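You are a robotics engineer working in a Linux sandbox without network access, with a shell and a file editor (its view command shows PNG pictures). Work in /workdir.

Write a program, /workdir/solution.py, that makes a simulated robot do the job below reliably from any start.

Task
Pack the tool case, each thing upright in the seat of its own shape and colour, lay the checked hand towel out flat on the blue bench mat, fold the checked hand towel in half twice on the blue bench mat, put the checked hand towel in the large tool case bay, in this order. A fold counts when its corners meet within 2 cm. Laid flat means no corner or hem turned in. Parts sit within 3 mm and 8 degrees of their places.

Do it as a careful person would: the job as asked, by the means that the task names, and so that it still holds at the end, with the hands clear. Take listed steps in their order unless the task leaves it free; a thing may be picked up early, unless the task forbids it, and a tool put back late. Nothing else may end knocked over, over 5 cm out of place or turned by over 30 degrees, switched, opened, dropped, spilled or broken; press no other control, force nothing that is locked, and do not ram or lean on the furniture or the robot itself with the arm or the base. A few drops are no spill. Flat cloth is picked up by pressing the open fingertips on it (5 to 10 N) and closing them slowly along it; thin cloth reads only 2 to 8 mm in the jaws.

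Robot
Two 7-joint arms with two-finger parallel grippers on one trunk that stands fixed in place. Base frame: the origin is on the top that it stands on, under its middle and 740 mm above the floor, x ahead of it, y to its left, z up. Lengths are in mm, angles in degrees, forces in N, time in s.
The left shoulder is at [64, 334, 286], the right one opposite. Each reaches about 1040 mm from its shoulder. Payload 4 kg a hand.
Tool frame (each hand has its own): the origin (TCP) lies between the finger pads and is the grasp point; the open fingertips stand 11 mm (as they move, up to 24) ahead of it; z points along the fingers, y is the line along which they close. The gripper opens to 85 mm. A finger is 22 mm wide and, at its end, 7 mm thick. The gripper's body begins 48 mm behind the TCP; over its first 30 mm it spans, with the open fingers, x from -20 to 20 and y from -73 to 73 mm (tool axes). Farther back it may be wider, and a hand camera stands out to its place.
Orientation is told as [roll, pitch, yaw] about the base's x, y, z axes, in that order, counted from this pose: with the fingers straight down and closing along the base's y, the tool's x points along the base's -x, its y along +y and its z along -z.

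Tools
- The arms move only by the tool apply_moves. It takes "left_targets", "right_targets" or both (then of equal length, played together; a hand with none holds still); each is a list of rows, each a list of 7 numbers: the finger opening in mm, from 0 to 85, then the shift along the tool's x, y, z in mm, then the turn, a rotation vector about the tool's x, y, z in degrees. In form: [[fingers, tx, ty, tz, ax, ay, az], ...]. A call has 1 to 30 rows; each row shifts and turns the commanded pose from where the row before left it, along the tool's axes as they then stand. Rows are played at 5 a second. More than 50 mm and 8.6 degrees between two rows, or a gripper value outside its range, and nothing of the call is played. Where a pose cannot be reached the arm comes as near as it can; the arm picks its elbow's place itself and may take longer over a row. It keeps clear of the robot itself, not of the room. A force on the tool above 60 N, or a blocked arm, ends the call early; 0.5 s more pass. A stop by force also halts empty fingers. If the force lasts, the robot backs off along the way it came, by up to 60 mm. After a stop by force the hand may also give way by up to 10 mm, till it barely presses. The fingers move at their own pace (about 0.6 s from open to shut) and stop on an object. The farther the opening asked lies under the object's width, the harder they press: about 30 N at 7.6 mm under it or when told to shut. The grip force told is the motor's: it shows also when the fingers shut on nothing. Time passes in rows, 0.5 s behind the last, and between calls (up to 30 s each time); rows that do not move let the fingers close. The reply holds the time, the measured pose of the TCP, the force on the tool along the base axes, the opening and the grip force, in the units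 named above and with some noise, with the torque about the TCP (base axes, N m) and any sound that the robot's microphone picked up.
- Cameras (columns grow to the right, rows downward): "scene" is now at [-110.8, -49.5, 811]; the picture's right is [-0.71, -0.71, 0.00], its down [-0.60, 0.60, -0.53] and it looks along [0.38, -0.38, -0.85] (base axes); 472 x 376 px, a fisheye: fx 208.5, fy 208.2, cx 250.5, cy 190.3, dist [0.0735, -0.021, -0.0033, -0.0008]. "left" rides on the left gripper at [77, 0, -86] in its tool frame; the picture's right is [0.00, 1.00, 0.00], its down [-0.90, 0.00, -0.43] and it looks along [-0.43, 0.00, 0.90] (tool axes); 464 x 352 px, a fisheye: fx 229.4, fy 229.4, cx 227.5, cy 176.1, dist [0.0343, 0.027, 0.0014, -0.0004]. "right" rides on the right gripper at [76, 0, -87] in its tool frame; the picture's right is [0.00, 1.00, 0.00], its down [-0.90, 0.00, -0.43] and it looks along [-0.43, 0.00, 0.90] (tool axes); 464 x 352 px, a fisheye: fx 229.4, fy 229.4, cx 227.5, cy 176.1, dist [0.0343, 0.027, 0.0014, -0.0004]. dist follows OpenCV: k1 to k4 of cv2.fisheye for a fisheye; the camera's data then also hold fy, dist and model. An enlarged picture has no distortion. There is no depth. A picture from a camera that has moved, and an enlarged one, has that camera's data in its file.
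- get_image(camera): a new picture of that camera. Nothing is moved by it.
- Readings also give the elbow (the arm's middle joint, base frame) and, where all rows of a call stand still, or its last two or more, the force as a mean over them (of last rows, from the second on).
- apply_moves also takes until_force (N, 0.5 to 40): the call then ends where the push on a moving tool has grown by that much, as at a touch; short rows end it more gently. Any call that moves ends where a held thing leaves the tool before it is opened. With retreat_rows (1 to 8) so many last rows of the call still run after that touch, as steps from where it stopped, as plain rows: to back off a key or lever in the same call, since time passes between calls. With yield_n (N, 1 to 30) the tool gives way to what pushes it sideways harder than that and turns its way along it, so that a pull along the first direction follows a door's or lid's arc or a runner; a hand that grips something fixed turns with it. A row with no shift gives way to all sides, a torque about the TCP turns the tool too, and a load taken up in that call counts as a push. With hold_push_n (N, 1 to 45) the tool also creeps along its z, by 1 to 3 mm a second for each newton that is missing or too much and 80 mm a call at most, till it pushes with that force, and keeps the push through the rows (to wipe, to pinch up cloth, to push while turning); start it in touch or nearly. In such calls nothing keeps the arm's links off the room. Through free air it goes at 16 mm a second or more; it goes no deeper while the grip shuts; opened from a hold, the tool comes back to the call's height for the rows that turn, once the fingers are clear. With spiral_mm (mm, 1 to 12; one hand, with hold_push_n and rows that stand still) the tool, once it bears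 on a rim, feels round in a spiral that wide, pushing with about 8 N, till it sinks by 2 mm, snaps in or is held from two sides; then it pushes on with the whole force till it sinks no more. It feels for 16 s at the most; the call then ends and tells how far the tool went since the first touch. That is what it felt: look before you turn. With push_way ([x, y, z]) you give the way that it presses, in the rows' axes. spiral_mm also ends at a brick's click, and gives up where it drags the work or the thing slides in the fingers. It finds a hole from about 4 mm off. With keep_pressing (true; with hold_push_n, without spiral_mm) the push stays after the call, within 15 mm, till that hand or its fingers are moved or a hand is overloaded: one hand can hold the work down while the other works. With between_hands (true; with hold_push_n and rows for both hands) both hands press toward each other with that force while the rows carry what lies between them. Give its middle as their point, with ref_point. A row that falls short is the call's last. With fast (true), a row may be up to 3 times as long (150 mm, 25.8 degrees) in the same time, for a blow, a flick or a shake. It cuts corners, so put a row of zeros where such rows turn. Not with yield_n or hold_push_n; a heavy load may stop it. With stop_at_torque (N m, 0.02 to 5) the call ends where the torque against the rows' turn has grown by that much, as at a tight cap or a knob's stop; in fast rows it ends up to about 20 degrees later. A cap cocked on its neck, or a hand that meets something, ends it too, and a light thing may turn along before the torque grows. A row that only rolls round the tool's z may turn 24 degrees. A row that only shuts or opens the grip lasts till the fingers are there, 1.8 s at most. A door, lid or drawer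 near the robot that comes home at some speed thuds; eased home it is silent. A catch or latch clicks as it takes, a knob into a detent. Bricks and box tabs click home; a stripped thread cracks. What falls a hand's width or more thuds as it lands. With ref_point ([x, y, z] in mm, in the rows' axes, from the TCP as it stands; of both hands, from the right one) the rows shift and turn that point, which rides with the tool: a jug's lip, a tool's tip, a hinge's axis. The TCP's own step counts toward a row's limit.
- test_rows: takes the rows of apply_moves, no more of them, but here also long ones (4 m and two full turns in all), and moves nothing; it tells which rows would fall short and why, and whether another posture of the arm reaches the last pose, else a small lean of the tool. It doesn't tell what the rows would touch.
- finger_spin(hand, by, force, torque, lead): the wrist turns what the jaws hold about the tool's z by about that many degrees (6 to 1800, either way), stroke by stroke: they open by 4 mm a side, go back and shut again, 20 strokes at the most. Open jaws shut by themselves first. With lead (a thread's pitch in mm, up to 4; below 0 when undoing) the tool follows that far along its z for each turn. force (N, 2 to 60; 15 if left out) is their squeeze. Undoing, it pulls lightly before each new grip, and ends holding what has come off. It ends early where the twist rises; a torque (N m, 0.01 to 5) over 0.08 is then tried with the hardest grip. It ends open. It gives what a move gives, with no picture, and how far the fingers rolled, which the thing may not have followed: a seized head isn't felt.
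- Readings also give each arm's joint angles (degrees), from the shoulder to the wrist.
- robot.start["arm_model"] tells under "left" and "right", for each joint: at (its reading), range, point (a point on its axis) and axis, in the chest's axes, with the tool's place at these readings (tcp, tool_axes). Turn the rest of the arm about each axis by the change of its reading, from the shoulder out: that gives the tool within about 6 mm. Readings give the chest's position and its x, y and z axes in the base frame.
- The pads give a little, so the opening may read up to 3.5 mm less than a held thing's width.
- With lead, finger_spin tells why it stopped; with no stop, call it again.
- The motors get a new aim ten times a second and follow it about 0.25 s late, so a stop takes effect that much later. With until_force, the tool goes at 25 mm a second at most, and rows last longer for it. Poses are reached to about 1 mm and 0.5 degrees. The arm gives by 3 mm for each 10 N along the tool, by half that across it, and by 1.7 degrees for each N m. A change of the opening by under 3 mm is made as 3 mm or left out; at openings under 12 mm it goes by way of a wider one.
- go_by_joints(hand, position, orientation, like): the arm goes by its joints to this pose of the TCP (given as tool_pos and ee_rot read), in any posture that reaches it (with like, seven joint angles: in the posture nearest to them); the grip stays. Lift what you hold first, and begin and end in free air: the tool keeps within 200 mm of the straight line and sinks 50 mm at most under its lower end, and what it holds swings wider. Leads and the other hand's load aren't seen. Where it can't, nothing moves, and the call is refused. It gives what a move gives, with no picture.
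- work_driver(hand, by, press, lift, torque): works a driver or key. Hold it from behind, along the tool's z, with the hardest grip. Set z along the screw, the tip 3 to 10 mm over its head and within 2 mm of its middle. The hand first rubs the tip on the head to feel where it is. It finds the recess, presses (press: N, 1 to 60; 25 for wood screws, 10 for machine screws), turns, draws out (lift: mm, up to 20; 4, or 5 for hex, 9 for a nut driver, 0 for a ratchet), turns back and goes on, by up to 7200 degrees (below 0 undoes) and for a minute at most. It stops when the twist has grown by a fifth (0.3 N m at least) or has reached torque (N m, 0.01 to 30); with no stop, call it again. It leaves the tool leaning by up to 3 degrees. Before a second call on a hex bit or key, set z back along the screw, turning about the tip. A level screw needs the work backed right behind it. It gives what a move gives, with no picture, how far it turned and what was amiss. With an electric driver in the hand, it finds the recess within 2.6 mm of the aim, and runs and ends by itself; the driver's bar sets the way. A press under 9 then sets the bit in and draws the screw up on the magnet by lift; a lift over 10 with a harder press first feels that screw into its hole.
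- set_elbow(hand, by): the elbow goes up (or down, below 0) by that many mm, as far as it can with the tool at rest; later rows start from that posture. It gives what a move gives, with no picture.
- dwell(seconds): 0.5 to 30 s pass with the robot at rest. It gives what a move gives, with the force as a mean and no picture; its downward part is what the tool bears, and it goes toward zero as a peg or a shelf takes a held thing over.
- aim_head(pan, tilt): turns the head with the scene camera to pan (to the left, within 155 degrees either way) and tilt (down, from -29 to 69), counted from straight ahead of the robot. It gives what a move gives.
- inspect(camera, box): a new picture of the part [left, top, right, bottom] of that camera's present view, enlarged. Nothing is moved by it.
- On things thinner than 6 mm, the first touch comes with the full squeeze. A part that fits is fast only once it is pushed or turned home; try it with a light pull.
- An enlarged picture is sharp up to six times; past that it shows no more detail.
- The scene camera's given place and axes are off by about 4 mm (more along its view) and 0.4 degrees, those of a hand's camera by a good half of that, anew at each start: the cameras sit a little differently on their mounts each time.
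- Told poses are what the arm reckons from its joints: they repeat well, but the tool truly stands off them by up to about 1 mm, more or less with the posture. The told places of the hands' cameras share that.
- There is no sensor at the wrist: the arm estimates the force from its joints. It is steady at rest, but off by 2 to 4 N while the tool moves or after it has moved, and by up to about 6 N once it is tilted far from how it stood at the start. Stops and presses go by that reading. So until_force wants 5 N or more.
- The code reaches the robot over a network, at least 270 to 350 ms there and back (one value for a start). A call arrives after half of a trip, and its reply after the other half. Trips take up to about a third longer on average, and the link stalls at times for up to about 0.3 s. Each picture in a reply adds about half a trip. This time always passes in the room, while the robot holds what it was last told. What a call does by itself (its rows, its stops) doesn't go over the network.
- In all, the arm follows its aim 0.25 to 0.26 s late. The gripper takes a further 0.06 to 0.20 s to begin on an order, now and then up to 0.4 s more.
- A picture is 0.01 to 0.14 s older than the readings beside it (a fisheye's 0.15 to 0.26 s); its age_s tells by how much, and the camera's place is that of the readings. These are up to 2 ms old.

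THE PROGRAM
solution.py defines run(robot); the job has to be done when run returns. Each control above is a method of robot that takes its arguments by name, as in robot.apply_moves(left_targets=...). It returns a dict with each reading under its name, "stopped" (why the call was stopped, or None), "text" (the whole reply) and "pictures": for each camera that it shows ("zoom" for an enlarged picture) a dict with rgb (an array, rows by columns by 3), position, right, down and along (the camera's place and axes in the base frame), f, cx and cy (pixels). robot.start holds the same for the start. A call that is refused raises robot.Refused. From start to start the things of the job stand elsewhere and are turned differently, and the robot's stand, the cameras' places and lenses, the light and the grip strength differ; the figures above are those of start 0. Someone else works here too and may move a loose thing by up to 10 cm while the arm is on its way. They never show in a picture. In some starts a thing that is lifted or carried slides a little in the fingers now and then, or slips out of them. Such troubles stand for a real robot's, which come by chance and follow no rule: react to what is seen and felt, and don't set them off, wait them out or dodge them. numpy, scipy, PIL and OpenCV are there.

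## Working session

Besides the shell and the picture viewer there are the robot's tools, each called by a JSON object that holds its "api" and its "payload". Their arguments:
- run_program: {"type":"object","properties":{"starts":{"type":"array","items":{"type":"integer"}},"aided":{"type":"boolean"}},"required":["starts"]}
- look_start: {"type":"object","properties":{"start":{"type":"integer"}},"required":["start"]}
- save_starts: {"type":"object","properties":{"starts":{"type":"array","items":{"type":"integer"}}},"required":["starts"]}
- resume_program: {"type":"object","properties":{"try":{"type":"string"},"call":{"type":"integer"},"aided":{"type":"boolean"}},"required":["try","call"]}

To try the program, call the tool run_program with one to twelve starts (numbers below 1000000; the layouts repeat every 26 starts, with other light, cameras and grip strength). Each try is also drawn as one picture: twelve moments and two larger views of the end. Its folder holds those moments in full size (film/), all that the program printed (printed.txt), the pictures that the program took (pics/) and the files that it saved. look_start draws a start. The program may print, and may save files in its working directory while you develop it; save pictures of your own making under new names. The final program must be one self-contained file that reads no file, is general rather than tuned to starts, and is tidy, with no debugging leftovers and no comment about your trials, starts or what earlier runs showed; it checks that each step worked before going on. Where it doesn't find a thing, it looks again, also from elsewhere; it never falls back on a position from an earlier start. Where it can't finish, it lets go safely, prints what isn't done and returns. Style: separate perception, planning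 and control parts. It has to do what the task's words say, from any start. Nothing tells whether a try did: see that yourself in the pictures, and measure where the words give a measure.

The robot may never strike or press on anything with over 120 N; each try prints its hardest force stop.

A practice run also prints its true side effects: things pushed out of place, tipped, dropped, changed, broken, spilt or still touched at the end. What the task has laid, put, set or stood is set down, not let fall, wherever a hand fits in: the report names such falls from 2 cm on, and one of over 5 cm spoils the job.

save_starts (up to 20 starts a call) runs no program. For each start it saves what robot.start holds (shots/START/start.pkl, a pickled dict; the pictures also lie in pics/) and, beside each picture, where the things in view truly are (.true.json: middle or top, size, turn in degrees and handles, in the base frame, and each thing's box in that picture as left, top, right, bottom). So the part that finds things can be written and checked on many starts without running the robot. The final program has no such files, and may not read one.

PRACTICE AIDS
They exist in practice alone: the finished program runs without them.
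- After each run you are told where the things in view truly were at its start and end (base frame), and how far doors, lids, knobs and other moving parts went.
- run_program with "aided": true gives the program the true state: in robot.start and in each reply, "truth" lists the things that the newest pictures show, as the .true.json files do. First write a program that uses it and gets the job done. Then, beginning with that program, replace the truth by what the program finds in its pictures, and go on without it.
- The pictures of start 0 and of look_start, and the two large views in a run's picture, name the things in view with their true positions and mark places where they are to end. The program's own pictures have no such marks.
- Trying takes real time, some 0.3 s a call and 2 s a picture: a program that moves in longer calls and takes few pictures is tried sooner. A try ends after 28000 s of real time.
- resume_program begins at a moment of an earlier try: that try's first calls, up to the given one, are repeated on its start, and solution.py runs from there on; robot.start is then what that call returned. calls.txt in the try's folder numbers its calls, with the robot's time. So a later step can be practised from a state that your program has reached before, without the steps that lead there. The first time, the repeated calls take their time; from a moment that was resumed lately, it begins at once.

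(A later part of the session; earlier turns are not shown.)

```bash
cd /workdir; cat src/g_control.py src/i_towel.py src/j_fold.py src/k_towel_job.py
```

```text
# =============================================================================
# Control: arms and cameras
# =============================================================================

class Trouble(Exception):
    """A step didn't work out."""


class Arms:
    """Moves the hands to poses in the bench frame, and takes their cameras' pictures."""

    def __init__(self, robot):
        self.robot, self.state = robot, robot.start
        self.grip = {hand: 85.0 for hand in HANDS}
        self.camera_error = {hand: np.zeros(6) for hand in HANDS}
        self.cameras = {}
        self.set_frame(0.0)

    def set_frame(self, yaw):
        self.frame = about_z(yaw)
        start = self.robot.start
        chest = (np.array(start["chest position"]) @ self.frame, self.frame.T @ np.array(start["chest axes"]).T)
        self.reach = {hand: Reach(start["arm_model"][hand], *chest) for hand in HANDS}
        self.psi = {}

    def pose(self, hand):
        """The hand's measured pose, with the opening that it was last told."""
        turn = Rotation.from_euler("xyz", self.state[hand + "_ee_rot"], degrees=True).as_matrix()
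        axes = self.frame.T @ turn @ FINGERS_DOWN
        lean = unit(heading(axes[:2, 2])) * np.degrees(np.arccos(np.clip(-axes[2, 2], -1, 1)))
        pose = Pose(np.array(self.state[hand + "_tool_pos"]) @ self.frame, 0.0, lean, self.grip[hand])
        spin = FINGERS_DOWN @ pose.axes().T @ axes @ FINGERS_DOWN
        pose = pose.but(psi=heading(spin[:2, 0]))
        if hand not in self.psi:
            return self.reach[hand].unwound(pose)
        return pose.but(psi=self.psi[hand] + wrap(pose.psi - self.psi[hand]))

    def width(self, hand):
        return self.state[hand + "_gripper_width"]

    def force(self, hand):
        return np.array(self.state[hand + "_contact_force"]) @ self.frame

    def _steps(self, paths, step, turn):
        """Waypoints cut into rows that both hands play together, each list led by the present pose."""
        lines = {hand: [self.pose(hand).vector()] for hand in paths}
        for targets in zip(*paths.values()):
            changes = {hand: target.vector() - lines[hand][-1] for hand, target in zip(paths, targets)}
            count = max(max(norm(c[:3]) / step, (abs(c[3]) + norm(c[4:6])) / turn) for c in changes.values())
            count = max(1, int(np.ceil(count - 0.03)))
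            for hand, change in changes.items():
                lines[hand] += list(lines[hand][-1] + np.outer(np.arange(1, count + 1) / count, change))
        return {hand: [Pose.of(vector) for vector in line] for hand, line in lines.items()}

    @staticmethod
    def _rows(poses):
        rows = []
        for before, after in zip(poses, poses[1:]):
            axes = before.axes()
            turn = Rotation.from_matrix(axes.T @ after.axes()).as_rotvec(degrees=True)
            rows.append([float(x) for x in (np.clip(after.grip, 0, 85), *((after.at - before.at) @ axes), *turn)])
        return rows

    def move(self, paths, step=45.0, **options):
        """Play each hand's list of poses; False if the move was stopped on the way."""
        lines = self._steps(paths, step, 8.0)
        count = len(next(iter(lines.values()))) - 1
        for first in range(0, count, 30):
            chunk = {hand: line[first:first + 31] for hand, line in lines.items()}
            self.state = self.robot.apply_moves(
                **{hand + "_targets": self._rows(poses) for hand, poses in chunk.items()}, **options)
            for hand, poses in chunk.items():
                self.grip[hand], self.psi[hand] = poses[-1].grip, poses[len(poses) // 2].psi
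            if self.state["stopped"]:
                return False
        return True

    def go(self, paths, step=45.0):
        """A move through free air."""
        if not self.move(paths, step):
            raise Trouble(f"a move was stopped: {self.state['stopped']}")

    def rest(self):
        self.state = self.robot.dwell(seconds=0.5)

    def settle(self, hand, pose):
        """Go to a pose, and once more if the hand comes to rest beside it."""
        for _ in range(3):
            self.go({hand: [pose]}, 25.0)
            now = self.pose(hand)
            if norm((now.at - pose.at)[:2]) < 0.8 and abs(now.psi - pose.psi) < 1:
                break

    def raise_elbow(self, hand):
        """Undo the sideways drift of the elbow that long ways leave behind."""
        if abs(self.state[hand + "_joint angles"][2]) > 25:
            with suppress(self.robot.Refused):
                self.state = self.robot.set_elbow(hand=hand, by=150)

    def tuck_left_elbow(self):
        """Swing the left elbow toward the middle, away from the wall that it drifts to."""
        joints = list(self.state["left_joint angles"])
        if joints[2] < 14:
            joints[2] += 2.6 * (20 - joints[2])
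            with suppress(self.robot.Refused):
                self.state = self.robot.go_by_joints(hand="left", position=self.state["left_tool_pos"],
                                                     orientation=self.state["left_ee_rot"], like=joints)

    def can(self, paths):
        lines = self._steps(paths, 400.0, 45.0)
        try:
            reply = self.robot.test_rows(**{hand + "_targets": self._rows(line) for hand, line in lines.items()})
        except self.robot.Refused:
            return False
        return "fall short" not in reply["text"]

    def _view(self, picture, camera):
        axes = self.frame.T @ np.array([picture["right"], picture["down"], picture["along"]], float).T
        if camera not in HANDS:
            return View(picture, np.array(picture["position"]) @ self.frame, axes)
        pose = self.pose(camera)
        solids = [pose.at + solid @ pose.axes().T for solid in hand_solids(round(self.width(camera)))[:5]]
        view = View(picture, pose.at + pose.axes() @ HAND_CAMERA, axes, solids)
        return view.corrected(self.camera_error[camera])

    def wide_view(self, camera):
        self.rest()
        view = self._view(self.robot.get_image(camera=camera)["pictures"][camera], camera)
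        if camera in HANDS:
            self.cameras[camera] = (view.picture, self.pose(camera).axes().T @ view.axes)
        return view

    def camera_at(self, hand, pose):
        """The hand's camera as it would stand at a pose."""
        if hand not in self.cameras:
            self.wide_view(hand)
        picture, axes = self.cameras[hand]
        return View(picture, pose.at + pose.axes() @ HAND_CAMERA, pose.axes() @ axes)

    def close_view(self, hand, middle, radius, z=0.0):
        """An enlarged picture of a circle on the bench."""
        camera = self.camera_at(hand, self.pose(hand))
        size = np.array(camera.picture["rgb"].shape[1::-1])
        pixels = np.clip(camera.pixels(at_height(middle + radius * unit(np.arange(0, 360, 30)), z)), 0, size)
        side = np.clip(np.ptp(pixels, axis=0).max(), 60, 320)
        corner = np.clip((pixels.min(0) + pixels.max(0) - side) / 2, 0, size - side)
        box = [int(x) for x in (*corner, *(corner + side))]
        self.rest()
        return self._view(self.robot.inspect(camera=hand, box=box)["pictures"]["zoom"], hand)


# =============================================================================
# The job: spreading, folding and stowing the towel
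# =============================================================================

class TowelHands:
    """Looks at the towel, pinches it and lets it go."""

    def __init__(self, bench):
        self.bench, self.arms = bench, bench.arms
        self.far_side = bench.mat.at[1] + MAT.width / 2 + 190

    def find(self):
        """Find the towel in a wide picture, from over the mat or from beside it."""
        mat = self.bench.mat
        for offset in ((230, 200), (60, 100), (230, -100), (400, 200), (-100, 200)):
            if self.bench.go_to_look(mat.outward(offset), 350):
                cloth = Cloth.find(self.arms.wide_view("right"), mat.outward([100, 70]), 900, mat)
                if cloth and cloth.spread > 0.08:
                    return cloth.middle, 170.0
        raise Trouble("the towel is not to be seen")

    def look(self, middle=None, radius=280.0):
        """The whole towel from above, with the hands out of the way."""
        self.bench.park("left")
        for _ in range(4):
            if middle is None:
                middle, radius = self.find()
            psi, cloth = 270 if radius > 180 else 180, None
            spot = np.minimum(middle + 0.2 * radius * unit(psi), [np.inf, self.far_side - 110])
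            if self.bench.go_to_look(spot, 340, psi):
                view = self.arms.close_view("right", middle, radius + 20)
                cloth = Cloth.find(view, middle, 2 * radius + 120, self.bench.mat)
            if cloth and cloth.whole:
                self.far_side = max(self.far_side, cloth.outline[:, 1].max() - 40)
                return cloth
            middle, radius = (cloth.middle, min(300.0, radius + 60)) if cloth else (None, None)
        raise Trouble("the towel can't be seen whole")

    def pinch_pose(self, pinch, flip=0):
        z = self.bench.foot_at(pinch.at) + tip_reach(pinch.opening) + 2
        return Pose(at_height(pinch.at, z), pinch.ridge + flip, grip=pinch.opening)

    def has_room(self, pose):
        points = pose.at + np.vstack(hand_solids(pose.grip)) @ pose.axes().T
        things = self.bench.case.walls() + [self.bench.case.seat(kind) for kind in self.bench.case.layout]
        return max(points[:, 1].max(), pose.at[1] + 60) < self.far_side and clearance(pose, things) > 3

    def hover(self, poses):
        """The right hand goes first, since it stands over the towel."""
        arms = self.arms
        poses = {hand: arms.reach[hand].unwound(pose) for hand, pose in poses.items()}
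        arms.go({"right": [poses["right"].backed(90)]})
        arms.raise_elbow("right")
        if "left" in poses:
            arms.tuck_left_elbow()
            arms.go({"left": [poses["left"].backed(90)]})
            arms.tuck_left_elbow()

    def correction(self, hand, pinch):
        """How far a pinch's tip lies from where it was seen before, by a look from close by."""
        tip = pinch.tip
        cloth = Cloth.find(self.arms.close_view(hand, tip.at, 75), tip.at, 200, self.bench.mat)
        shifts = [other.at - tip.at for other in cloth.tips if other.inward @ tip.inward > 0.7] if cloth else []
        shift = min(shifts, key=norm, default=None)
        if shift is not None and norm(shift) < 22:
            return shift
        if cloth and cloth.covers(pinch.at[None])[0] and cloth.turned_in(pinch.at) < 40:
            return np.zeros(2)
        raise Trouble("it is not where it was")

    def sighted(self, hand, hold):
        """The hold, by its edge as the hand's camera sees it from close by."""
        cloth = Cloth.find(self.arms.close_view(hand, hold.edge, 60), hold.edge, 160, self.bench.mat, 6.0)
        depth = cloth.depth_to_edge(hold.edge, hold.inward) if cloth else None
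        if depth is None or abs(depth) > 15:
            raise Trouble("its edge is not where it was")
        return replace(hold, edge=hold.edge + depth * hold.inward)

    def touch(self, poses):
        """Bring the open fingertips down on the cloth."""
        poses = {hand: self.arms.reach[hand].unwound(pose) for hand, pose in poses.items()}
        self.arms.go({hand: [pose.shifted(z=22)] for hand, pose in poses.items()})
        self.arms.move({hand: [pose.shifted(z=-1)] for hand, pose in poses.items()}, 5.0, until_force=10)

    def pinch(self, poses):
        """Press lightly and close along the cloth, which takes up one layer or an edge."""
        arms = self.arms
        self.touch(poses)
        arms.move({hand: [arms.pose(hand)] * 4 + [arms.pose(hand).but(grip=0)] * 3 for hand in poses}, hold_push_n=7)
        self.still_holding(poses)

    def press(self, poses, push):
        """Pin the cloth under the open fingertips."""
        self.touch(poses)
        self.arms.move({hand: [self.arms.pose(hand)] * 4 for hand in poses}, hold_push_n=push, keep_pressing=True)

    def gather(self, hand, push, inward=np.zeros(2)):
        """Close the pressed fingers slowly; the finger that stands inward stays there."""
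        pose = self.arms.pose(hand)
        rows = [pose.backed(tip_reach(grip) - tip_reach(pose.grip)).shifted(*(inward * (pose.grip - grip) / 2)).but(grip=grip)
                for grip in np.linspace(pose.grip, 12, int(pose.grip / 5) - 1)]
        self.arms.move({hand: [pose] * 3 + rows + [rows[-1].but(grip=0)] * 3}, hold_push_n=push)
        self.still_holding([hand])

    def still_holding(self, hands):
        if any(self.arms.width(hand) < 1.5 for hand in hands):
            raise Trouble("the fingers hold no cloth")

    def in_reach(self, hand, path):
        return [self.arms.reach[hand].eased(pose, 12.0) for pose in path]

    def carry(self, paths, step):
        self.arms.go({hand: self.in_reach(hand, path) for hand, path in paths.items()}, step)
        self.still_holding(paths)

    def lay(self, ends, laying, step=20.0):
        """Lift what is pinched, lay it down, and let it go."""
        paths = {hand: laying.path(self.arms.pose(hand), end) for hand, end in ends.items()}
        self.carry({hand: path[:3] for hand, path in paths.items()}, step)
        self.arms.rest()
        self.carry({hand: path[3:6] for hand, path in paths.items()}, 14.0)
        self.carry({hand: path[6:] for hand, path in paths.items()}, step)
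        self.release(ends)

    def release(self, hands):
        """Open and withdraw; a leaning hand keeps its lower finger still, then draws it from under the cloth."""
        opening, leaving = {}, {}
        for hand in hands:
            pose = self.arms.pose(hand)
            _, across, along = pose.axes().T
            upper = across * np.clip(2.5 * across[2], -1, 1)
            opening[hand] = [pose.shifted(*(upper * grip / 2)).but(grip=grip) for grip in (17.0, 34.0, 34.0)]
            clear = opening[hand][-1].shifted(*(-35 * upper[:2] - 12 * along[:2]), 35 - 20 * norm(upper))
            leaving[hand] = [clear, clear.but(z=max(clear.at[2], 130))]
        self.arms.move(opening)
        for _ in range(2):
            if self.arms.move(leaving, 22.0):
                break

    def give_up(self):
        """Set down on the mat whatever is still held, and open the hands."""
        arms, mat = self.arms, self.bench.mat
        shut = {hand: arms.pose(hand) for hand in HANDS if arms.grip[hand] == 0}
        if any(arms.width(hand) > 1.5 and pose.at[2] > 60 for hand, pose in shut.items()):
            middle = np.mean([pose.at[:2] for pose in shut.values()], 0)
            shift = mat.outward([0, 60]) - middle
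            arms.move({hand: [pose.shifted(z=40), pose.shifted(*shift, 40)] for hand, pose in shut.items()}, 25.0)
            arms.move({hand: self.in_reach(hand, [pose.shifted(*shift).but(z=50)]) for hand, pose in shut.items()}, 25.0)
        self.release([hand for hand in HANDS if hand in shut or arms.pose(hand).at[2] < 100] or ["right"])


class Spreader:
    """Opens the towel out by hanging it from its corners and laying it down again."""

    def __init__(self, hands):
        self.hands, self.bench, self.arms = hands, hands.bench, hands.arms
        self.missed, self.done = [], []

    def run(self, cloth, loose=()):
        """Move the towel once; tells where it should then lie. If it is folded, loose tells the ways to its corners."""
        slides = sliding(cloth, self.bench.mat)
        if slides:
            return self.slide(slides)
        choices = holds(cloth, self.bench.mat, self.missed, self.done)
        hold, poses, ends, laying = self.plan((peelings(cloth, loose) if loose else []) + choices)
        self.missed += [pinch.tip.at for pinch in hold.pinches if pinch.tip]
        self.hands.hover(poses)
        shifts = {hand: self.hands.correction(hand, pinch) if pinch.tip else np.zeros(2)
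                  for hand, pinch in zip(poses, hold.pinches)}
        self.hands.pinch({hand: pose.shifted(*shifts[hand]) for hand, pose in poses.items()})
        self.hands.lay(ends, laying, 30.0)
        self.missed, self.done = [], self.done + [hold.name]
        return np.mean([end.at[:2] for end in ends.values()], 0) + laying.hang / 2 * laying.trailing

    def plan(self, choices):
        """The most promising hold that the arms can make, with the hands' poses at its start and its end."""
        for hold in choices:
            hold = replace(hold, pinches=sorted(hold.pinches, key=lambda pinch: pinch.at @ [1, -0.5]))
            places, laying = spreading(hold, self.bench.mat)
            turn = wrap(heading(laying.trailing) - heading(hold.body))
            poses, ends, paths = {}, {}, {}
            for hand, pinch, place in zip(HANDS[-len(places):], hold.pinches, places):
                reach, options = self.arms.reach[hand], []
                for flip in (0, 180):
                    pose = reach.unwound(self.hands.pinch_pose(pinch, flip))
                    end = Pose.by_tips(place, MAT.height, pose.psi + turn)
                    path = self.hands.in_reach(hand, laying.path(pose, end))
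                    winding = max(abs(reach.winding(step)) for step in path)
                    if arm_cost(reach, pose) < np.inf and winding < 168 and self.hands.has_room(pose):
                        options.append((max(arm_cost(reach, pose), winding / 100), pose, end, path))
                if options:
                    _, poses[hand], ends[hand], paths[hand] = min(options, key=lambda option: option[0])
            if len(poses) == len(places) and self.arms.can(
                    {hand: [poses[hand].but(z=110), poses[hand]] + paths[hand] for hand in poses}):
                return hold, poses, ends, laying
        raise Trouble("no hold on it is in reach")

    def slide(self, slides):
        """Draw the towel onto the mat under the fingertips; what is turned under at its far side rolls out."""
        arms = self.arms
        poses = {hand: Pose.by_tips(start, MAT.height + 2, 180.0, grip=16.0) for hand, (start, _) in slides.items()}
        self.hands.hover(poses)
        self.hands.touch(poses)
        rows = {}
        for hand, (start, end) in slides.items():
            pose = arms.pose(hand)
            rows[hand] = [pose] * 3 + self.hands.in_reach(hand, [pose.shifted(*step) for step in np.linspace(0, end - start, 7)])
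        arms.move(rows, 14.0, hold_push_n=6)
        for _ in range(2):
            if arms.move({hand: [arms.pose(hand).but(z=130)] for hand in slides}, 25.0):
                break
        return self.bench.mat.at


class Folder:
    """Folds the towel by lifting it along its middle, and stows it. Each step tells where it then lies."""

    def __init__(self, hands):
        self.hands, self.bench, self.arms = hands, hands.bench, hands.arms

    def fold_lengthwise(self, cloth):
        hands, holds = self.hands, first_fold(cloth)
        hands.hover({hand: hold.pose() for hand, hold in holds.items()})
        holds = {hand: hands.sighted(hand, hold) for hand, hold in holds.items()}
        hands.pinch({hand: hold.pose() for hand, hold in holds.items()})
        return self.lay(*first_laying(holds, self.bench.mat))

    def fold_across(self, cloth):
        """The fold is raised at the spine first: only then do both layers rise between the fingers at the hems."""
        arms, hands, hems, rise = self.arms, self.hands, second_fold(cloth), 55.0
        hands.hover({"left": spine_hold(hems).pose().shifted(*(-35 * hems.inward), 10), "right": hems.pose()})
        hems = hands.sighted("right", hems)
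        hands.press({"left": spine_hold(hems).pose(), "right": hems.pose()}, 11.0)
        apart = (arms.pose("left").tips() - arms.pose("right").tips())[:2] @ hems.inward
        hands.gather("left", 11.0)
        spine = arms.pose("left")
        inward = (np.sqrt(apart ** 2 - rise ** 2) - apart) * hems.inward
        hands.carry({"left": [spine.shifted(z=10), spine.shifted(*inward, rise)]}, 15.0)
        hands.gather("right", STOW["push"])
        hands.carry({"left": [spine.shifted(z=rise)], "right": [arms.pose("right").shifted(z=rise)]}, 15.0)
        return self.lay(*second_laying(apart, self.bench.mat))

    def lay(self, ends, laying):
        self.hands.lay(ends, laying)
        return np.mean([end.tips()[:2] for end in ends.values()], 0) + 0.43 * laying.hang * laying.trailing

    def stow(self, cloth):
        hands, hold = self.hands, packet_hold(cloth)
        hands.hover({"right": hold.pose()})
        hold = hands.sighted("right", hold)
        hands.press({"right": hold.pose()}, 10.0)
        hands.gather("right", STOW["grip"], hold.inward)
        way, down = into_bay(self.arms.pose("right"), hold.inward, self.bench.case)
        hands.carry({"right": way}, 20.0)
        hands.carry({"right": down}, 14.0)
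        hands.release(["right"])
        return self.bench.case.bay_middle()


class TowelJob:
    """Takes the towel through its steps, and looks after each how far it has truly got."""

    STEPS = ("laid flat", "folded once", "folded twice", "put in the bay")
    LOOSE_CORNERS = {2: ((-1, -1), (1, -1)), 3: ((1, -1),), 4: ((-1, -1),)}

    def __init__(self, bench):
        self.bench, self.hands = bench, TowelHands(bench)
        self.spreader, self.folder = Spreader(self.hands), Folder(self.hands)
        self.done = 0

    def shows(self, cloth, steps):
        """Whether the towel looks as it should after so many steps."""
        mat = self.bench.mat
        if steps == 4:
            return self.bench.case.body.beyond(cloth.outline).max() < 0
        if steps == 1:
            return cloth.lies_flat() and cloth.lies_on(mat)
        return cloth.lies_folded(TOWEL_LENGTH / (steps - 1), TOWEL_WIDTH / 2) and cloth.lies_on(mat)

    def step(self, cloth, amiss):
        """Do the next step, or undo the one that went amiss; tells the middle and the radius of the place to look at then."""
        if self.done == 0:
            return self.spreader.run(cloth, self.LOOSE_CORNERS.get(amiss, ())), 280.0
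        self.spreader.done = []
        fold, radius = ((self.folder.fold_lengthwise, 220.0), (self.folder.fold_across, 140.0),
                        (self.folder.stow, 140.0))[self.done - 1]
        return fold(cloth), radius

    def run(self):
        place, hoped = (), 1
        for _ in range(60):
            cloth = self.hands.look(*place)
            self.done = next((steps for steps in (hoped, self.done, 1) if steps and self.shows(cloth, steps)), 0)
            if self.done == len(self.STEPS):
                return
            try:
                place, hoped = self.step(cloth, hoped), self.done + 1
            except Trouble as trouble:
                print(f"towel, to be {self.STEPS[self.done]}: {trouble}")
                self.hands.give_up()
                place, hoped = (cloth.middle, 240.0), 1
```

```bash
cd /workdir; cat src/b_see.py src/d_towel_see.py
```

```text
# =============================================================================
# Perception: pictures and plan views
# =============================================================================

class View:
    """A picture with its camera's place and axes (right, down, along) in the bench frame.

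    in_the_way holds clouds of points, each round a solid that hides what lies behind it.
    """

    def __init__(self, picture, position, axes, in_the_way=()):
        self.picture, self.position, self.axes, self.in_the_way = picture, position, axes, in_the_way
        self.wide = picture.get("model") == "fisheye"

    @cached_property
    def clear(self):
        clear = np.zeros(self.rgb.shape[:2], np.uint8)
        clear[3:-3, 3:-3] = 1
        for solid in self.in_the_way:
            hull = cv2.convexHull(np.clip(self.pixels(solid), -9000, 9000).astype(np.int32))
            cv2.fillConvexPoly(clear, hull, 0)
            cv2.polylines(clear, [hull], True, 0, int(self.picture["f"] / 18))
        return clear > 0

    @cached_property
    def rgb(self):
        return np.ascontiguousarray(self.picture["rgb"], np.float32)

    @cached_property
    def bench(self):
        """The colour of the bare bench in this picture's light, or a usual one if none shows."""
        small = self.rgb[::4, ::4]
        warmth, light = chroma(small)[..., 0], brightness(small)
        bare = (light > np.percentile(light, 95) - 0.4) & (warmth > 0.03) & (warmth < 0.45)
        if bare.mean() < (0.04 if self.wide else 0.17):
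            return np.float32([[[1.0, 0.92, 0.76]]]) * np.percentile(small.max(-1), 97)
        return np.median(small[bare], 0)[None, None]

    def corrected(self, error):
        turn = Rotation.from_rotvec(error[3:], degrees=True).as_matrix()
        return View(self.picture, self.position + self.axes @ error[:3], self.axes @ turn, self.in_the_way)

    def pixels(self, points):
        x, y, z = np.moveaxis((points - self.position) @ self.axes, -1, 0)
        lens = self.picture
        if self.wide:
            radius = np.hypot(x, y) + 1e-9
            angle = np.arctan2(radius, z)
            bent = angle * (1 + sum(k * angle ** (2 * i + 2) for i, k in enumerate(lens["dist"])))
            scale = np.where(angle < 1.2, bent, 3 * angle) / radius
        else:
            scale = 1 / np.maximum(z, 1e-3)
        return np.stack([lens["cx"] + lens["f"] * x * scale,
                         lens["cy"] + lens.get("fy", lens["f"]) * y * scale], -1)

    def shows(self, points):
        last = np.array(self.clear.shape[::-1]) - 1
        columns, rows = np.moveaxis(np.clip(self.pixels(points), 0, last).astype(int), -1, 0)
        return self.clear[rows, columns]


class Plan:
    """A view redrawn as seen from straight above, true to scale at height z."""

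    def __init__(self, view, middle, size, z, step):
        self.view, self.z, self.step = view, z, step
        self.corner = np.asarray(middle, float) - np.asarray(size) / 2
        columns, rows = np.ceil(np.broadcast_to(size, 2) / step).astype(int)
        self.grid = self.corner + step * np.stack(np.meshgrid(np.arange(columns), np.arange(rows)), -1)
        points = at_height(self.grid, z)
        pixels = view.pixels(points).astype(np.float32)
        self.rgb = cv2.remap(view.rgb, pixels, None, cv2.INTER_LINEAR, borderMode=cv2.BORDER_REPLICATE)
        self.seen = view.shows(points)

    def blur(self, image, sigma):
        return cv2.GaussianBlur(np.asarray(image, np.float32), (0, 0), sigma / self.step)

    def disc(self, diameter):
        size = int(diameter / self.step) // 2 * 2 + 1
        return cv2.getStructuringElement(cv2.MORPH_ELLIPSE, (size, size))

    def closed(self, mask, gap):
        return cv2.morphologyEx(mask.astype(np.uint8), cv2.MORPH_CLOSE, self.disc(gap)) > 0

    def bridged(self, image, gap):
        """A grey image with its dips filled in, where they are narrower than the gap."""
        return cv2.morphologyEx(image.astype(np.float32), cv2.MORPH_CLOSE, self.disc(gap))

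    def opened(self, mask, width):
        return cv2.morphologyEx(mask.astype(np.uint8), cv2.MORPH_OPEN, self.disc(width)) > 0

    def sample(self, image, points):
        cells = ((points - self.corner) / self.step).astype(np.float32)
        flat = cells.reshape(-1, cells.shape[-2], 2)
        values = cv2.remap(np.asarray(image, np.float32), flat, None, cv2.INTER_LINEAR)
        return values.reshape(cells.shape[:-1] + np.shape(image)[2:])

    def where(self, points, z):
        """Where points that lie at another height show in this plan."""
        eye = self.view.position
        scale = (eye[2] - self.z) / (eye[2] - np.asarray(z, float))
        return eye[:2] + (points - eye[:2]) * scale[..., None]

    def blobs(self, mask, least_area):
        """Outer contours of a mask's patches, the largest first."""
        found, _ = cv2.findContours(mask.astype(np.uint8), cv2.RETR_EXTERNAL, cv2.CHAIN_APPROX_NONE)
        contours = [self.corner + self.step * c[:, 0].astype(float) for c in found]
        return sorted((c for c in contours if area(c) >= least_area), key=area, reverse=True)

    def filled(self, contour):
        mask = np.zeros(self.seen.shape, np.uint8)
        cv2.fillPoly(mask, [np.round((contour - self.corner) / self.step).astype(np.int32)], 1)
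        return mask > 0


def area(contour):
    return cv2.contourArea(contour.astype(np.float32))


def rectangle(contour):
    """Middle, length, width and direction of the smallest rectangle round a contour."""
    middle, (a, b), angle = cv2.minAreaRect(contour.astype(np.float32))
    return np.array(middle), max(a, b), min(a, b), wrap(angle if a >= b else angle + 90, 180)


def ramp(value, low, high):
    return np.clip((value - low) / (high - low), 0, 1)


def hue_likeness(rgb, hue, spread, least_saturation):
    h, s, v = cv2.split(cv2.cvtColor(rgb, cv2.COLOR_RGB2HSV))
    return (ramp(np.abs(wrap(h - hue)), spread + 4, spread - 4)
            * ramp(s, least_saturation - 0.07, least_saturation + 0.07) * ramp(v, 25, 50))


def brightness(rgb):
    return np.log(rgb.max(-1) + 12)


def saturation(rgb):
    return np.ptp(rgb, axis=-1) / (rgb.max(-1) + 1)


def chroma(rgb):
    """Two colour channels that shading leaves alone: warmth and greenness."""
    r, g, b = cv2.split(np.log(rgb + 12))
    return np.dstack([r - b, g - (r + b) / 2])


class Edges:
    """How strong an edge is, at any place of a plan and across any direction.

    With a single channel, only edges count at which it falls outward.
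    """

    def __init__(self, plan, channels, sigma):
        smooth = plan.blur(channels, sigma) * (2.5 * sigma / plan.step / 2)
        gx, gy = (cv2.Sobel(smooth, cv2.CV_32F, dx, 1 - dx, ksize=1) for dx in (1, 0))
        self.plan, self.signed = plan, smooth.ndim == 2
        layers = (gx, gy) if self.signed else ((gx * gx).sum(2), (gx * gy).sum(2), (gy * gy).sum(2))
        self.layers = np.dstack(layers) * cv2.erode(plan.seen.astype(np.uint8), plan.disc(3 * sigma))[..., None]

    def across(self, points, normals):
        values = self.plan.sample(self.layers, points)
        nx, ny = normals[..., 0], normals[..., 1]
        if self.signed:
            strength = np.maximum(-values[..., 0] * nx - values[..., 1] * ny, 0)
        else:
            excess = (values[..., 0] - values[..., 2]) * (nx * nx - ny * ny) + 4 * values[..., 1] * nx * ny
            strength = np.sqrt(np.maximum(excess, 0))
        return strength / (1 + strength)

    def ways(self):
        """Each cell's edge as a vector at twice its angle, of a length under 1."""
        xx, xy, yy = cv2.split(self.layers)
        total = xx + yy + 1e-6
        scale = 1 / (np.sqrt(total) + total)
        return (xx - yy) * scale, 2 * xy * scale


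def best_pose(score, start, shift, turn, rounds=4):
    """Grid search, coarse to fine, for the (x, y, yaw) with the highest score."""
    best = np.array(start, float)
    steps = np.array([shift, shift, turn], float)
    for _ in range(rounds):
        axes = [np.linspace(-s, s, 5) if s else np.zeros(1) for s in steps]
        poses = best + np.stack(np.meshgrid(*axes), -1).reshape(-1, 3)
        scores = score(poses)
        best, steps = poses[np.argmax(scores)], steps / 2.5
    return best, float(scores.max())


# =============================================================================
# Perception: the towel
# =============================================================================

TOWEL_LENGTH, TOWEL_WIDTH, STRIPE = 393.0, 271.0, 8.0
TOWEL_DIAGONAL = float(np.hypot(TOWEL_LENGTH, TOWEL_WIDTH))
ALONG, ACROSS = np.eye(2)


def redness(rgb):
    return np.log(rgb[..., 0] + 12) - np.log(rgb[..., 1] + 12)


def towel_mask(plan, mat):
    """The largest patch of red checks, with the pale stripes between and beside them."""
    rgb = plan.blur(plan.rgb, 0.6 * plan.step)
    red = plan.opened((hue_likeness(rgb, 0, 17, 0.4) > 0.5) & plan.seen, 3)
    near = cv2.dilate(red.astype(np.uint8), plan.disc(2 * STRIPE + 4)) > 0
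    pink = redness(rgb) > max(redness(plan.view.bench).item(), 0.0) + 0.1
    on_mat = (mat.beyond(plan.grid) < -4) & (chroma(rgb)[..., 0] > -0.2)
    mask = plan.closed(red | plan.opened(near & (pink | on_mat) & plan.seen, 4), 1.6 * STRIPE)
    patches = plan.blobs(mask, 1500)
    return plan.filled(patches[0]) if patches else None


@dataclass(eq=False)
class Tip:
    """A point of the towel's outline, the two sides that run from it, and how like hems they are."""
    at: np.ndarray
    sides: np.ndarray
    hems: np.ndarray

    @property
    def inward(self):
        return unit(heading(self.sides.sum(0)))

    @property
    def angle(self):
        return np.degrees(np.arccos(np.clip(self.sides[0] @ self.sides[1], -1, 1)))

    @property
    def sure(self):
        """0 to 1: how likely this is a corner of the towel and not of a fold."""
        square = ramp(abs(self.angle - 88), 35, 12)
        return float(max(self.hems.min() * (0.6 + 0.4 * square), 0.45 * self.hems.max() * ramp(self.angle, 100, 65)))


class Cloth:
    """The towel as it is seen from above."""

    def __init__(self, plan, mask):
        self.plan, self.mask = plan, mask
        ring = plan.blobs(mask, 0)[0]
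        ring = ring if cv2.contourArea(ring.astype(np.float32), True) > 0 else ring[::-1]
        ring = gaussian_filter1d(ring, 1.5 / plan.step, axis=0, mode="wrap")
        run = np.r_[0, np.cumsum(norm(np.diff(ring, axis=0)))]
        self.outline = np.stack([np.interp(np.arange(0, run[-1], 2.0), run, column) for column in ring.T], -1)
        self.middle = plan.grid[mask].mean(0)
        self.spread = area(self.outline) / (TOWEL_LENGTH * TOWEL_WIDTH)
        around = cv2.dilate(mask.astype(np.uint8), plan.disc(3 * plan.step)) > 0
        self.whole = plan.seen[around].all() and around[1:-1, 1:-1].sum() == around.sum()

    @staticmethod
    def find(view, middle, size, mat, z=8.0):
        plan = Plan(view, middle, size, z, float(np.clip(size / 500, 1.0, 3.0)))
        mask = towel_mask(plan, mat)
        return None if mask is None else Cloth(plan, mask)

    def covers(self, points):
        return self.plan.sample(self.mask, points) > 0.5

    def corners(self, way):
        """The corners of an outline with four straight sides, anticlockwise; the first side runs about this way."""
        middle, _, _, yaw = rectangle(self.outline)
        yaw = heading(way) + wrap(yaw - heading(way), 90)
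        lines = []
        for quarter in range(4):
            x, y = turned(self.outline - middle, -yaw - 90 * quarter).T
            side = self.outline[(np.abs(x) < 0.85 * x.max()) & (y < 0.6 * y.min())]
            lines.append(cv2.fitLine(side.astype(np.float32), cv2.DIST_L1, 0, 0.01, 0.01).reshape(2, 2))
        return np.array([point + way * np.linalg.solve(np.stack([way, -other_way], 1), other - point)[0]
                         for (way, point), (other_way, other) in zip(lines, np.roll(lines, 1, 0))], float)

    def depth_to_edge(self, near, inward):
        """How far inward of a point the outline is met; None where it isn't to be seen."""
        depths = np.arange(-50.0, 50.0, 0.5)
        lines = near + np.outer(depths, inward) + np.arange(-8, 9, 2)[:, None, None] * turned(inward, 90)
        on, seen = self.covers(lines), self.plan.sample(self.plan.seen, lines) > 0.5
        found = [depths[first] for first, row in zip(on.argmax(1), seen) if first > 8 and row[first - 8]]
        return np.median(found) if len(found) >= 5 else None

    def turned_in(self, corner):
        """How far the outline stays short of a corner."""
        return norm(self.outline - corner).min()

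    def long_sides(self, least_spread):
        """The ends of both long sides of a towel that is all but spread; the cloth lies to the left of each."""
        if self.spread < least_spread:
            return []
        corners = self.corners(unit(rectangle(self.outline)[3]))
        sides = np.stack([unit(heading(np.roll(corners, step, 0) - corners)) for step in (1, -1)], 1)
        tips = [Tip(corner, pair, np.ones(2)) for corner, pair in zip(corners, sides)]
        return [tips[:2], tips[2:]]

    def neatness(self, a, b):
        """Up to 3: how straight and full a long side is, and how square its corners are."""
        sure = sum(max((tip.sure for tip in self.tips if norm(tip.at - end.at) < 18), default=0.0) for end in (a, b))
        short = abs(norm(b.at - a.at) - TOWEL_LENGTH) / 20 + (self.turned_in(a.at) + self.turned_in(b.at)) / 15
        return sure + self.hem_between(a.at, b.at, a.sides[1]) - short

    def lies_flat(self):
        """Whether the outline is the towel's full rectangle, with no corner or hem turned in."""
        if self.spread < 0.95:
            return False
        corners = self.corners(ALONG)
        short = [TOWEL_LENGTH, TOWEL_WIDTH] - norm(np.roll(corners, -1, 0) - corners).reshape(2, 2)
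        return bool(np.all(short < [13, 5])) and max(self.turned_in(corner) for corner in corners) < 8.5

    def lies_folded(self, length, width):
        """Whether the outline is a filled rectangle of about this size."""
        corners = self.corners(ALONG)
        sides = norm(np.roll(corners, -1, 0) - corners).reshape(2, 2)
        over = sides[:, np.argsort(-sides.sum(0))] - [length, width]
        return bool(np.all((over > -22) & (over < 22))) and area(self.outline) > 0.93 * area(corners)

    def lies_on(self, mat):
        return mat.beyond(self.outline).max() < 0

    @cached_property
    def stripes(self):
        """The slope of the pattern at each cell; none at the outline."""
        plan = self.plan
        smooth = plan.blur(redness(plan.rgb), 1.3)
        inner = cv2.erode(self.mask.astype(np.uint8), plan.disc(7))
        return np.dstack(np.gradient(smooth)[::-1]) * inner[..., None]

    def runs_with_stripes(self, points, way):
        """0 to 1: whether the stripes at these points run this way, as they do beside a hem."""
        slopes = self.plan.sample(self.stripes, points).reshape(-1, 2)
        weight, off = norm(slopes) ** 2, wrap(heading(slopes) - heading(way) - 90, 180)
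        return float(ramp(weight @ np.exp(-(off / 14) ** 2) / (weight.sum() + 1e-6), 0.1, 0.3))

    def hem_between(self, start, end, inward):
        """How much of the way between two points the stripes run along it."""
        line = np.linspace(start, end, 120)
        band = line + np.arange(4.0, 34.0, 2.0)[:, None, None] * inward
        return np.mean([self.runs_with_stripes(part, end - start) for part in np.split(band, 6, axis=1)])

    @cached_property
    def tips(self):
        ring, count = self.outline, len(self.outline)
        back, ahead = np.roll(ring, 13, 0) - ring, np.roll(ring, -13, 0) - ring
        angle = (heading(back) - heading(ahead)) % 360
        tips = []
        for index in np.flatnonzero((angle < 132) & (angle == minimum_filter1d(angle, 17, mode="wrap"))):
            sides, hems = [], []
            for sign in (-1, 1):
                side = ring[(index + sign * np.arange(3, 22)) % count]
                way = unit(heading(side[-7:].mean(0) - side[:7].mean(0)))
                inside = side + np.arange(4.0, 28.0, 1.5)[:, None, None] * turned(way, 90 * sign)
                sides.append(way)
                hems.append(self.runs_with_stripes(inside, way))
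            tips.append(Tip(ring[index], np.array(sides), np.array(hems)))
        return tips
```

```bash
cd /workdir; cat dev/harness.py dev/towel_trace.py dev/tail_towel.py dev/t_stow.py dev/folds.py dev/cv.py dev/tv.py
```

```text
# ---------------------------------------------------------------- dev harness
import os, pickle, time, traceback, sys
np.set_printoptions(precision=1, suppress=True, linewidth=220)
cv2.setNumThreads(1)
START = int(os.getcwd().split('start')[-1]) if 'start' in os.getcwd() else 0
_LOG = open('log.txt', 'w'); _T0 = time.time(); _A = [None]; _N = [0]; TRUTH = {}
def log(*a):
    A = _A[0]
    print(f"[{A.state['clock'] if A else 0:.0f}|{time.time()-_T0:.0f}|c{_N[0]}]", *a, file=_LOG, flush=True)
_print = print
def print(*a, **k):
    _print(*a, **k)
    if 'file' not in k: log('PRINT', *a)
def _caller():
    f = sys._getframe(2); names = []
    while f and len(names) < 3:
        if f.f_code.co_name not in ('go', 'move', '_move', 'run', '<lambda>', '_w', 'dev'): names.append(f.f_code.co_name)
        f = f.f_back
    return '<'.join(names[:2])
class Spy:
    def __init__(s, r): s.r = r; s.start = r.start; s.Refused = r.Refused; s.last = None; s.note(r.start)
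    def note(s, o):
        for t in o.get('truth', None) or []: TRUTH[t['name']] = t
        s.last = o
    def __getattr__(s, n):
        f = getattr(s.r, n)
        def g(**k):
            _N[0] += 1
            o = f(**k); s.note(o); return o
        return g
_init = Arms.__init__
def _i(s, r): _init(s, r); _A[0] = s
Arms.__init__ = _i
_mv = Arms.move
def _move(s, paths, step=45.0, **o):
    ok = _mv(s, paths, step, **o)
    extra = [l for l in s.state['text'].split('\n') if l and not l.startswith(('clock', 'left_', 'right_', 'chest', 'head', 'left joints', 'right joints', 'truth'))]
    log(_caller(), *[f"{h[0]} {s.pose(h).vector()} e{(s.pose(h).vector()-paths[h][-1].vector())[:4]} w{s.width(h)} gf{s.state[h+'_gripper_force']} F{s.force(h)} j{np.round(s.state[h+'_joint angles']).astype(int).tolist()} el{(np.array(s.state[h+'_elbow'])@s.frame)[1]:.0f}" for h in paths], (s.state['stopped'] or '')[:90], *[e[:150] for e in extra if not e.startswith('stopped')])
    return ok
Arms.move = _move
_re = Arms.raise_elbow
def _r(s, h):
    a = s.state[h+'_joint angles']; _re(s, h); b = s.state[h+'_joint angles']
    if a is not b: log('elbow', h, np.round(a), np.round(b), s.pose(h).vector())
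Arms.raise_elbow = _r
_te = Arms.tuck_left_elbow
def _t(s):
    a = s.state['left_joint angles']; _te(s); b = s.state['left_joint angles']
    if a is not b: log('elbow tuck', np.round(a), np.round(b), s.pose('left').vector())
Arms.tuck_left_elbow = _t
_can = Arms.can
def _c(s, paths):
    ok = _can(s, paths)
    if not ok: log('cannot', _caller(), [p.vector().round().astype(int).tolist() for h in paths for p in paths[h][:3]], s.robot.last['text'][:260].replace('\n', ' '))
    return ok
Arms.can = _c
def tr(name):
    t = TRUTH.get(name)
    if not t: return None
    F = _A[0].frame
    if 'own_corners' in t: return np.array(t['own_corners']) @ F
    return np.r_[np.array(t['centre']) @ F, t['yaw'] - heading(F[:2, 0]) + (90 if name == 'fuse carton' else 0), t['tilt']]
os.makedirs('views', exist_ok=True)
def _wrapview(name):
    f = getattr(Arms, name)
    def _w(s, *a, **k):
        v = f(s, *a, **k); who = _caller(); fresh = {t['name']: t for t in s.robot.last.get('truth', None) or []}
        pickle.dump(dict(picture=v.picture, position=v.position, axes=v.axes, solids=v.in_the_way, truth=fresh, frame=s.frame, who=who, args=a, pose={h: s.pose(h).vector() for h in HANDS}), open(f'views/{_N[0]:04d}.pkl', 'wb'))
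        t = fresh.get('checked hand towel')
        log('view', who, a[0], *([np.round(tr(t['name'])).astype(int).tolist(), 'open', t['lies_open'], 'top', t['top_z']] if t and SHOW_TOWEL[0] else []))
        return v
    setattr(Arms, name, _w)
SHOW_TOWEL = [False]
_wrapview('wide_view'); _wrapview('close_view')
def _show(p):
    if not isinstance(p, Placed): return p
    t = tr(p.kind.name) if p.kind.name != 'bench mat' else None
    return f"{p.kind.name} {p.at} yaw {p.yaw:.1f} foot {p.foot:.1f} s{p.score:.2f}" + (f" TRUE {t} err {p.at-t[:2]} {wrap(p.yaw-t[3],180):.1f}" if t is not None else '')
def trace(name, show=_show, owner=None):
    f = getattr(owner, name) if owner else globals()[name]
    def _w(*a, **k):
        o = f(*a, **k)
        if o is not None and (owner or sys._getframe(1).f_code.co_name not in ('find_part', 'find_seats', '<dictcomp>', 'find_case') or name == 'mount_error'): log(' ', name, show(o))
        return o
    if owner: setattr(owner, name, _w)
    else: globals()[name] = _w
for _n in ('find_part', 'fit_thing', 'fit_seat', 'find_large'): trace(_n)
trace('find_seats', lambda o: [(k.name.split()[1], p.at.round(1).tolist(), round(p.score, 2)) for k, p in o.items()])
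trace('mount_error', lambda o: (o[0].round(2).tolist(), [(k.name.split()[1], p.round(1).tolist()) for k, p in o[1].items()]))
trace('plan', lambda t: f"{t.grip.part.kind.name} grip {t.grip.pose.vector()} -> {t.pose().vector()} cost {t.grip.cost:.1f}/{t.cost:.1f} seated {t.seated}", Packer)
_run = globals().get('run')
def run(robot):
    try: (globals().get('dev') or _run)(Spy(robot))
    except BaseException:
        log(traceback.format_exc()); _print(traceback.format_exc()[-130:])
    log('end, cpu', time.process_time())
RUN = int(os.path.basename(os.getcwd())[:3]) if 'start' in os.getcwd() else 0
SHOW_TOWEL[0]=True
trace('plan',lambda o:f"{o[0].name} worth {o[0].worth:.2f} "+' '.join(f"{p.at} s{p.tip.sure:.1f} dtrue {norm(tr('checked hand towel')[:,:2]-p.tip.at).min() if TRUTH else -1:.0f}" for p in o[0].pinches if p.tip)+f" body {o[0].body}",Spreader)
trace('look',lambda c:f"spread {c.spread:.2f} flat {c.lies_flat()} rect {np.hstack(rectangle(c.outline))}",TowelHands)
trace('correction',lambda s:s,TowelHands)
def resumed(robot):
    s0=pickle.load(open(f'/workdir/shots/{START%26}/start.pkl','rb'))
    robot.start=dict(robot.r.dwell(seconds=.5),arm_model=s0['arm_model'])
    arms=Arms(robot); arms.set_frame(-45.); bench=Bench(arms)
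    for h in HANDS: arms.grip[h]=min(85.,arms.width(h)) if arms.state[h+'_gripper_force']<1.5 else 0.
    bench.mat=Placed(MAT,np.array([425.,44.5])); bench.case=Case(Placed(CASE,np.array([840.,15.6])),{KINDS[0]:Placed(KINDS[0],np.array([950.,0]))})
    return arms,bench
def corners_now(tag=''):
    if not TRUTH: return log('CORNERS',tag)
    c=tr('checked hand towel'); t=TRUTH['checked hand towel']; d=norm(c[:,None]-c[None]); d2=norm(c[:,None,:2]-c[None,:,:2]); near=d<70
    log('CORNERS',tag,np.round(c).astype(int).tolist(),f"gap3 {d[near].max():.0f} gap2 {d2[near].max():.0f} open {t['lies_open']} top {t['top_z']}")
trace('sighted',lambda s:s.edge,TowelHands)
trace('slide',lambda s:'',Spreader)
def rel(tag):
    if TRUTH.get('checked hand towel'): log('AT',tag,np.round(tr('checked hand towel')).astype(int).tolist(),[(_A[0].width(h),round(_A[0].state[h+'_gripper_force'])) for h in HANDS])
def _after(name):
    f=getattr(TowelHands,name)
    def _w(s,*a,**k):
        try: return f(s,*a,**k)
        finally:
            g=sys._getframe(1); names=[]
            while g: names.append(g.f_code.co_name); g=g.f_back
            w=[n for n in names if n in('fold_lengthwise','fold_across','stow')]
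            if w: rel(w[0][-6:]+' '+name)
    setattr(TowelHands,name,_w)
for _n in('pinch','gather','carry','release'): _after(_n)
def side_view(H,at,psi,r=110,z=10,h='right'):
    arms=H.arms
    p=arms.reach[h].unwound(Pose(at_height(at-150*unit(psi),95),psi,30*unit(psi),85))
    if arms.can({h:over(arms.pose(h),p)}): arms.go({h:over(arms.pose(h),p)}); arms.close_view(h,at,r,z)
def pairs(tag,body):
    """offset of the upper corner from the lower one: outward, sideways(+u or +v), dz"""
    c=tr('checked hand towel'); d=norm(c[:,None]-c[None])+np.eye(4)*999; o=[]
    for i in np.argsort(c[:,0]):
        j=np.argmin(d[i])
        if (i,j) not in o and (j,i) not in o: o.append((i,j))
    log('PAIRS',tag,[(int(i),int(j),np.round(c[i]).astype(int).tolist(),np.round(c[j]-c[i]).astype(int).tolist()) for i,j in o],'top',TRUTH['checked hand towel']['top_z'])
def scene_snap(arms,at,r=130,z=10):
    if not hasattr(arms,'sv'): arms.sv=arms._view(arms.robot.get_image(camera='scene')['pictures']['scene'],'scene')
    px=arms.sv.pixels(at_height(at+r*unit(np.arange(0,360,45.)),z)); c=px.mean(0); s=max(np.ptp(px,axis=0).max(),60)/2
    arms.robot.inspect(camera='scene',box=[int(x) for x in (*(c-s),*(c+s))])
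def pat(H,spots,psi,o=70,f=8):
    arms=H.arms
    P={h:arms.reach[h].eased(arms.reach[h].unwound(Pose(at_height(a,MAT.height+tip_reach(o)+6),psi,grip=o)),12) for h,a in spots.items()}
    arms.go({h:[p.shifted(z=35)] for h,p in P.items()})
    arms.move({h:[p.shifted(z=-4)] for h,p in P.items()},8.,until_force=f)
    arms.go({h:[p.shifted(z=35)] for h,p in P.items()})
def profile(H,at):
    arms=H.arms; p=arms.reach['left'].unwound(Pose(at_height(at-[55,0],110),0.,30*ALONG,85))
    if arms.can({'left':[p]}): arms.go({'left':[p]}); arms.close_view('left',at,75,10)
_sh=TowelJob.shows
def _shows(s,c,k):
    o=_sh(s,c,k); q=c.corners(ALONG)
    if o or k>1: corners_now(f'step{k} {o} sides {norm(np.roll(q,-1,0)-q).round().astype(int).tolist()}')
    elif c.spread>.85 and TRUTH: t=tr('checked hand towel'); log('NEARLY',np.round(t).astype(int).tolist(),norm(np.roll(q,-1,0)-q).round().astype(int).tolist(),[round(c.turned_in(x)) for x in q],TRUTH['checked hand towel']['lies_open'])
    return o
TowelJob.shows=_shows
def begin(robot):
    arms=Arms(robot); bench=Bench(arms); bench.find_mat(); bench.park('left'); bench.find_case()
    return arms,bench
def dev(robot):
    arms,bench=begin(robot); J=TowelJob(bench); n=[0]; st=J.step; sh=J.shows; cycles=[0]
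    VARIANT()
    def step(c,a):
        n[0]+=1
        if n[0]>LIMIT and J.done==0: raise KeyError('enough')
        return st(c,a)
    def shows(c,k):
        o=sh(c,k)
        if k==4 and o:
            cycles[0]+=1
            if n[0]<AGAIN: return False
        return o
    J.step=step; J.shows=shows
    try: J.run()
    except (Trouble,KeyError) as t: print(t)
    print(J.done,n[0],cycles[0])
LIMIT,AGAIN=16,10
def VARIANT(): STOW.update(early=START%2)
VARS=[dict(opening=65.),dict(opening=46.),dict(opening=85.),dict(grip=25.),dict(opening=56.)]
def dev(robot):
    arms,bench=resumed(robot); H=TowelHands(bench); F=Folder(H); v=VARS[(RUN-BASE)%len(VARS)]; STOW.update(v)
    c=H.look(np.array([330.,110]),140); t=tr('checked hand towel'); o=np.argsort(-t[:,2]-0*t[:,0]); S=[]
    cr=H.carry
    def carry(*a):
        cr(*a); S.append((tr('checked hand towel'),arms.width('right')))
    H.carry=carry
    at=F.stow(c); H.look(at,140); e=tr('checked hand towel'); J=lambda x:str(np.round(x).astype(int).tolist()).replace(' ','')
    print(v,'flat',J(t[:,0]),'hang',J(S[0][0][:,2]),S[0][1],'bay',J(e[:,1]),J(e[:,0]-690),'gap',round(norm(t[:,None]-t).max()),round(norm(e[:,None]-e).max()),'top',TRUTH['checked hand towel']['top_z'])
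BASE=107
import sys,glob,re,numpy as np
J=lambda x:str(x.tolist() if hasattr(x,'tolist') else x).replace(' ','')
for d in sorted(glob.glob(f'/workdir/runs/{sys.argv[1]}_*'),key=lambda d:int(d.split('start')[1])):
    last=None; at=[]; s=d.split('start')[1]
    for l in open(d+'/log.txt'):
        c=re.search(r'\|c(\d+)\]',l); c=c[1] if c else ''
        if m:=re.search(r' AT (\w+) (\w+) (\[\[.*\]\]) (.*)',l): at.append((m[1],m[2],np.array(eval(m[3])),eval(m[4])))
        elif m:=re.search(r'CORNERS step(\d) (\w)\w+ sides (\[.*?\]) (\[\[.*\]\]) gap3 (\d+) gap2 (\d+) open (\S+) top (\S+)',l):
            if last==c: continue
            last=c; q=np.array(eval(m[4])); k=m[1]; D=np.linalg.norm(q[:,None]-q[None],axis=2)
            if k=='1': print(s,'c'+c,'flat',J(m[3]),m[7],'top',m[8][:-2])
            elif at:
                w=[a for a in at if a[1]=='carry']; w=[x[0] for x in w[-1][3]] if w else ''
                if k=='2':
                    f=at[0][2]; o=np.lexsort((f[:,1]>f[:,1].mean(),f[:,0]>f[:,0].mean())); p=q[o]
                    print(s,'c'+c,' F1',m[2],J(m[3]),'w',J(w),'top',J(p[0]),J(p[2]),'bottom-top',J(p[1]-p[0]),J(p[3]-p[2]),'gap',m[5],'z',m[8][:-2])
                else:
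                    if k=='3':
                        f=at[0][2]; order=np.lexsort((q[:,2],)); left=f[:,0]<f[:,0].mean()
                        g=[a[2] for a in at if a[1] in('gather','carry')]; mv=np.abs(g[2][:,0]-g[1][:,0]) if len(g)>2 else np.zeros(4)
                        outer=np.array([i in TOP for i in range(4)]); o=[np.flatnonzero((left==a)&(outer==b))[0] for a,b in((0,1),(0,0),(1,0),(1,1))]
                    p=q[o]
                    print(s,'c'+c,'  F2' if k=='3' else '  BAY',m[2],J(m[3]),'w',J(w),*(['gathered',mv[o[0]]+mv[o[3]],mv[o[1]]+mv[o[2]]] if k=='3' else []),'top',J(p[0]),'next',*[J(x-p[0]) for x in p[1:]],'GAP',round(D.max()),'z',m[8][:-2])
                if k=='2': TOP=(o[0],o[2])
            at=[]
        elif 'PRINT towel, to be' in l and 'laid flat' not in l: print(s,'c'+c,'!',l.split('to be')[1].strip()[:110]); at=[]
# cv.py cols size run start:call ... : the look at this call, plain
from tw import *
ims=[]
for a in sys.argv[4:]:
    s,c=a.split(':'); d=LV(f'/workdir/runs/{sys.argv[3]}_start{s}/views/{int(c):04d}.pkl'); _,mid,rad=d['args'][:3]
    c=Cloth.find(d['view'],mid,2*rad+80,MATP); c.tips=[]; ims.append(draw(c,TR(d,'checked hand towel'),a))
mont(ims,'/workdir/view/a.png',int(sys.argv[1]),int(sys.argv[2]))
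# tv.py cols size run_start[:first[:count]] ... : overhead looks of the towel
from tw import *
import re
ims=[]
for a in sys.argv[3:]:
    r,*k=a.split(':'); fs=[]
    for f in sorted(glob.glob(f'/workdir/runs/{r}/views/*.pkl')):
        d=LV(f)
        if d['who'].startswith('look') and not d['view'].wide: fs.append((f,d))
    k0=int(k[0]) if k else 0; fs=fs[k0:k0+int(k[1])] if len(k)>1 else fs[k0:]
    for f,d in fs:
        _,mid,rad=d['args'][:3]; c=Cloth.find(d['view'],mid,2*rad+80,MATP)
        if c is None or not c.whole: continue
        h=holds(c,MATP)[:1]
        ims.append(draw(c,TR(d,'checked hand towel'),r.split('start')[1]+':'+f[-7:-4]+' '+(h[0].name[:4] if h else ''),[p.at for x in h for p in x.pinches]))
mont(ims,'/workdir/view/a.png',int(sys.argv[1]),int(sys.argv[2]))
```

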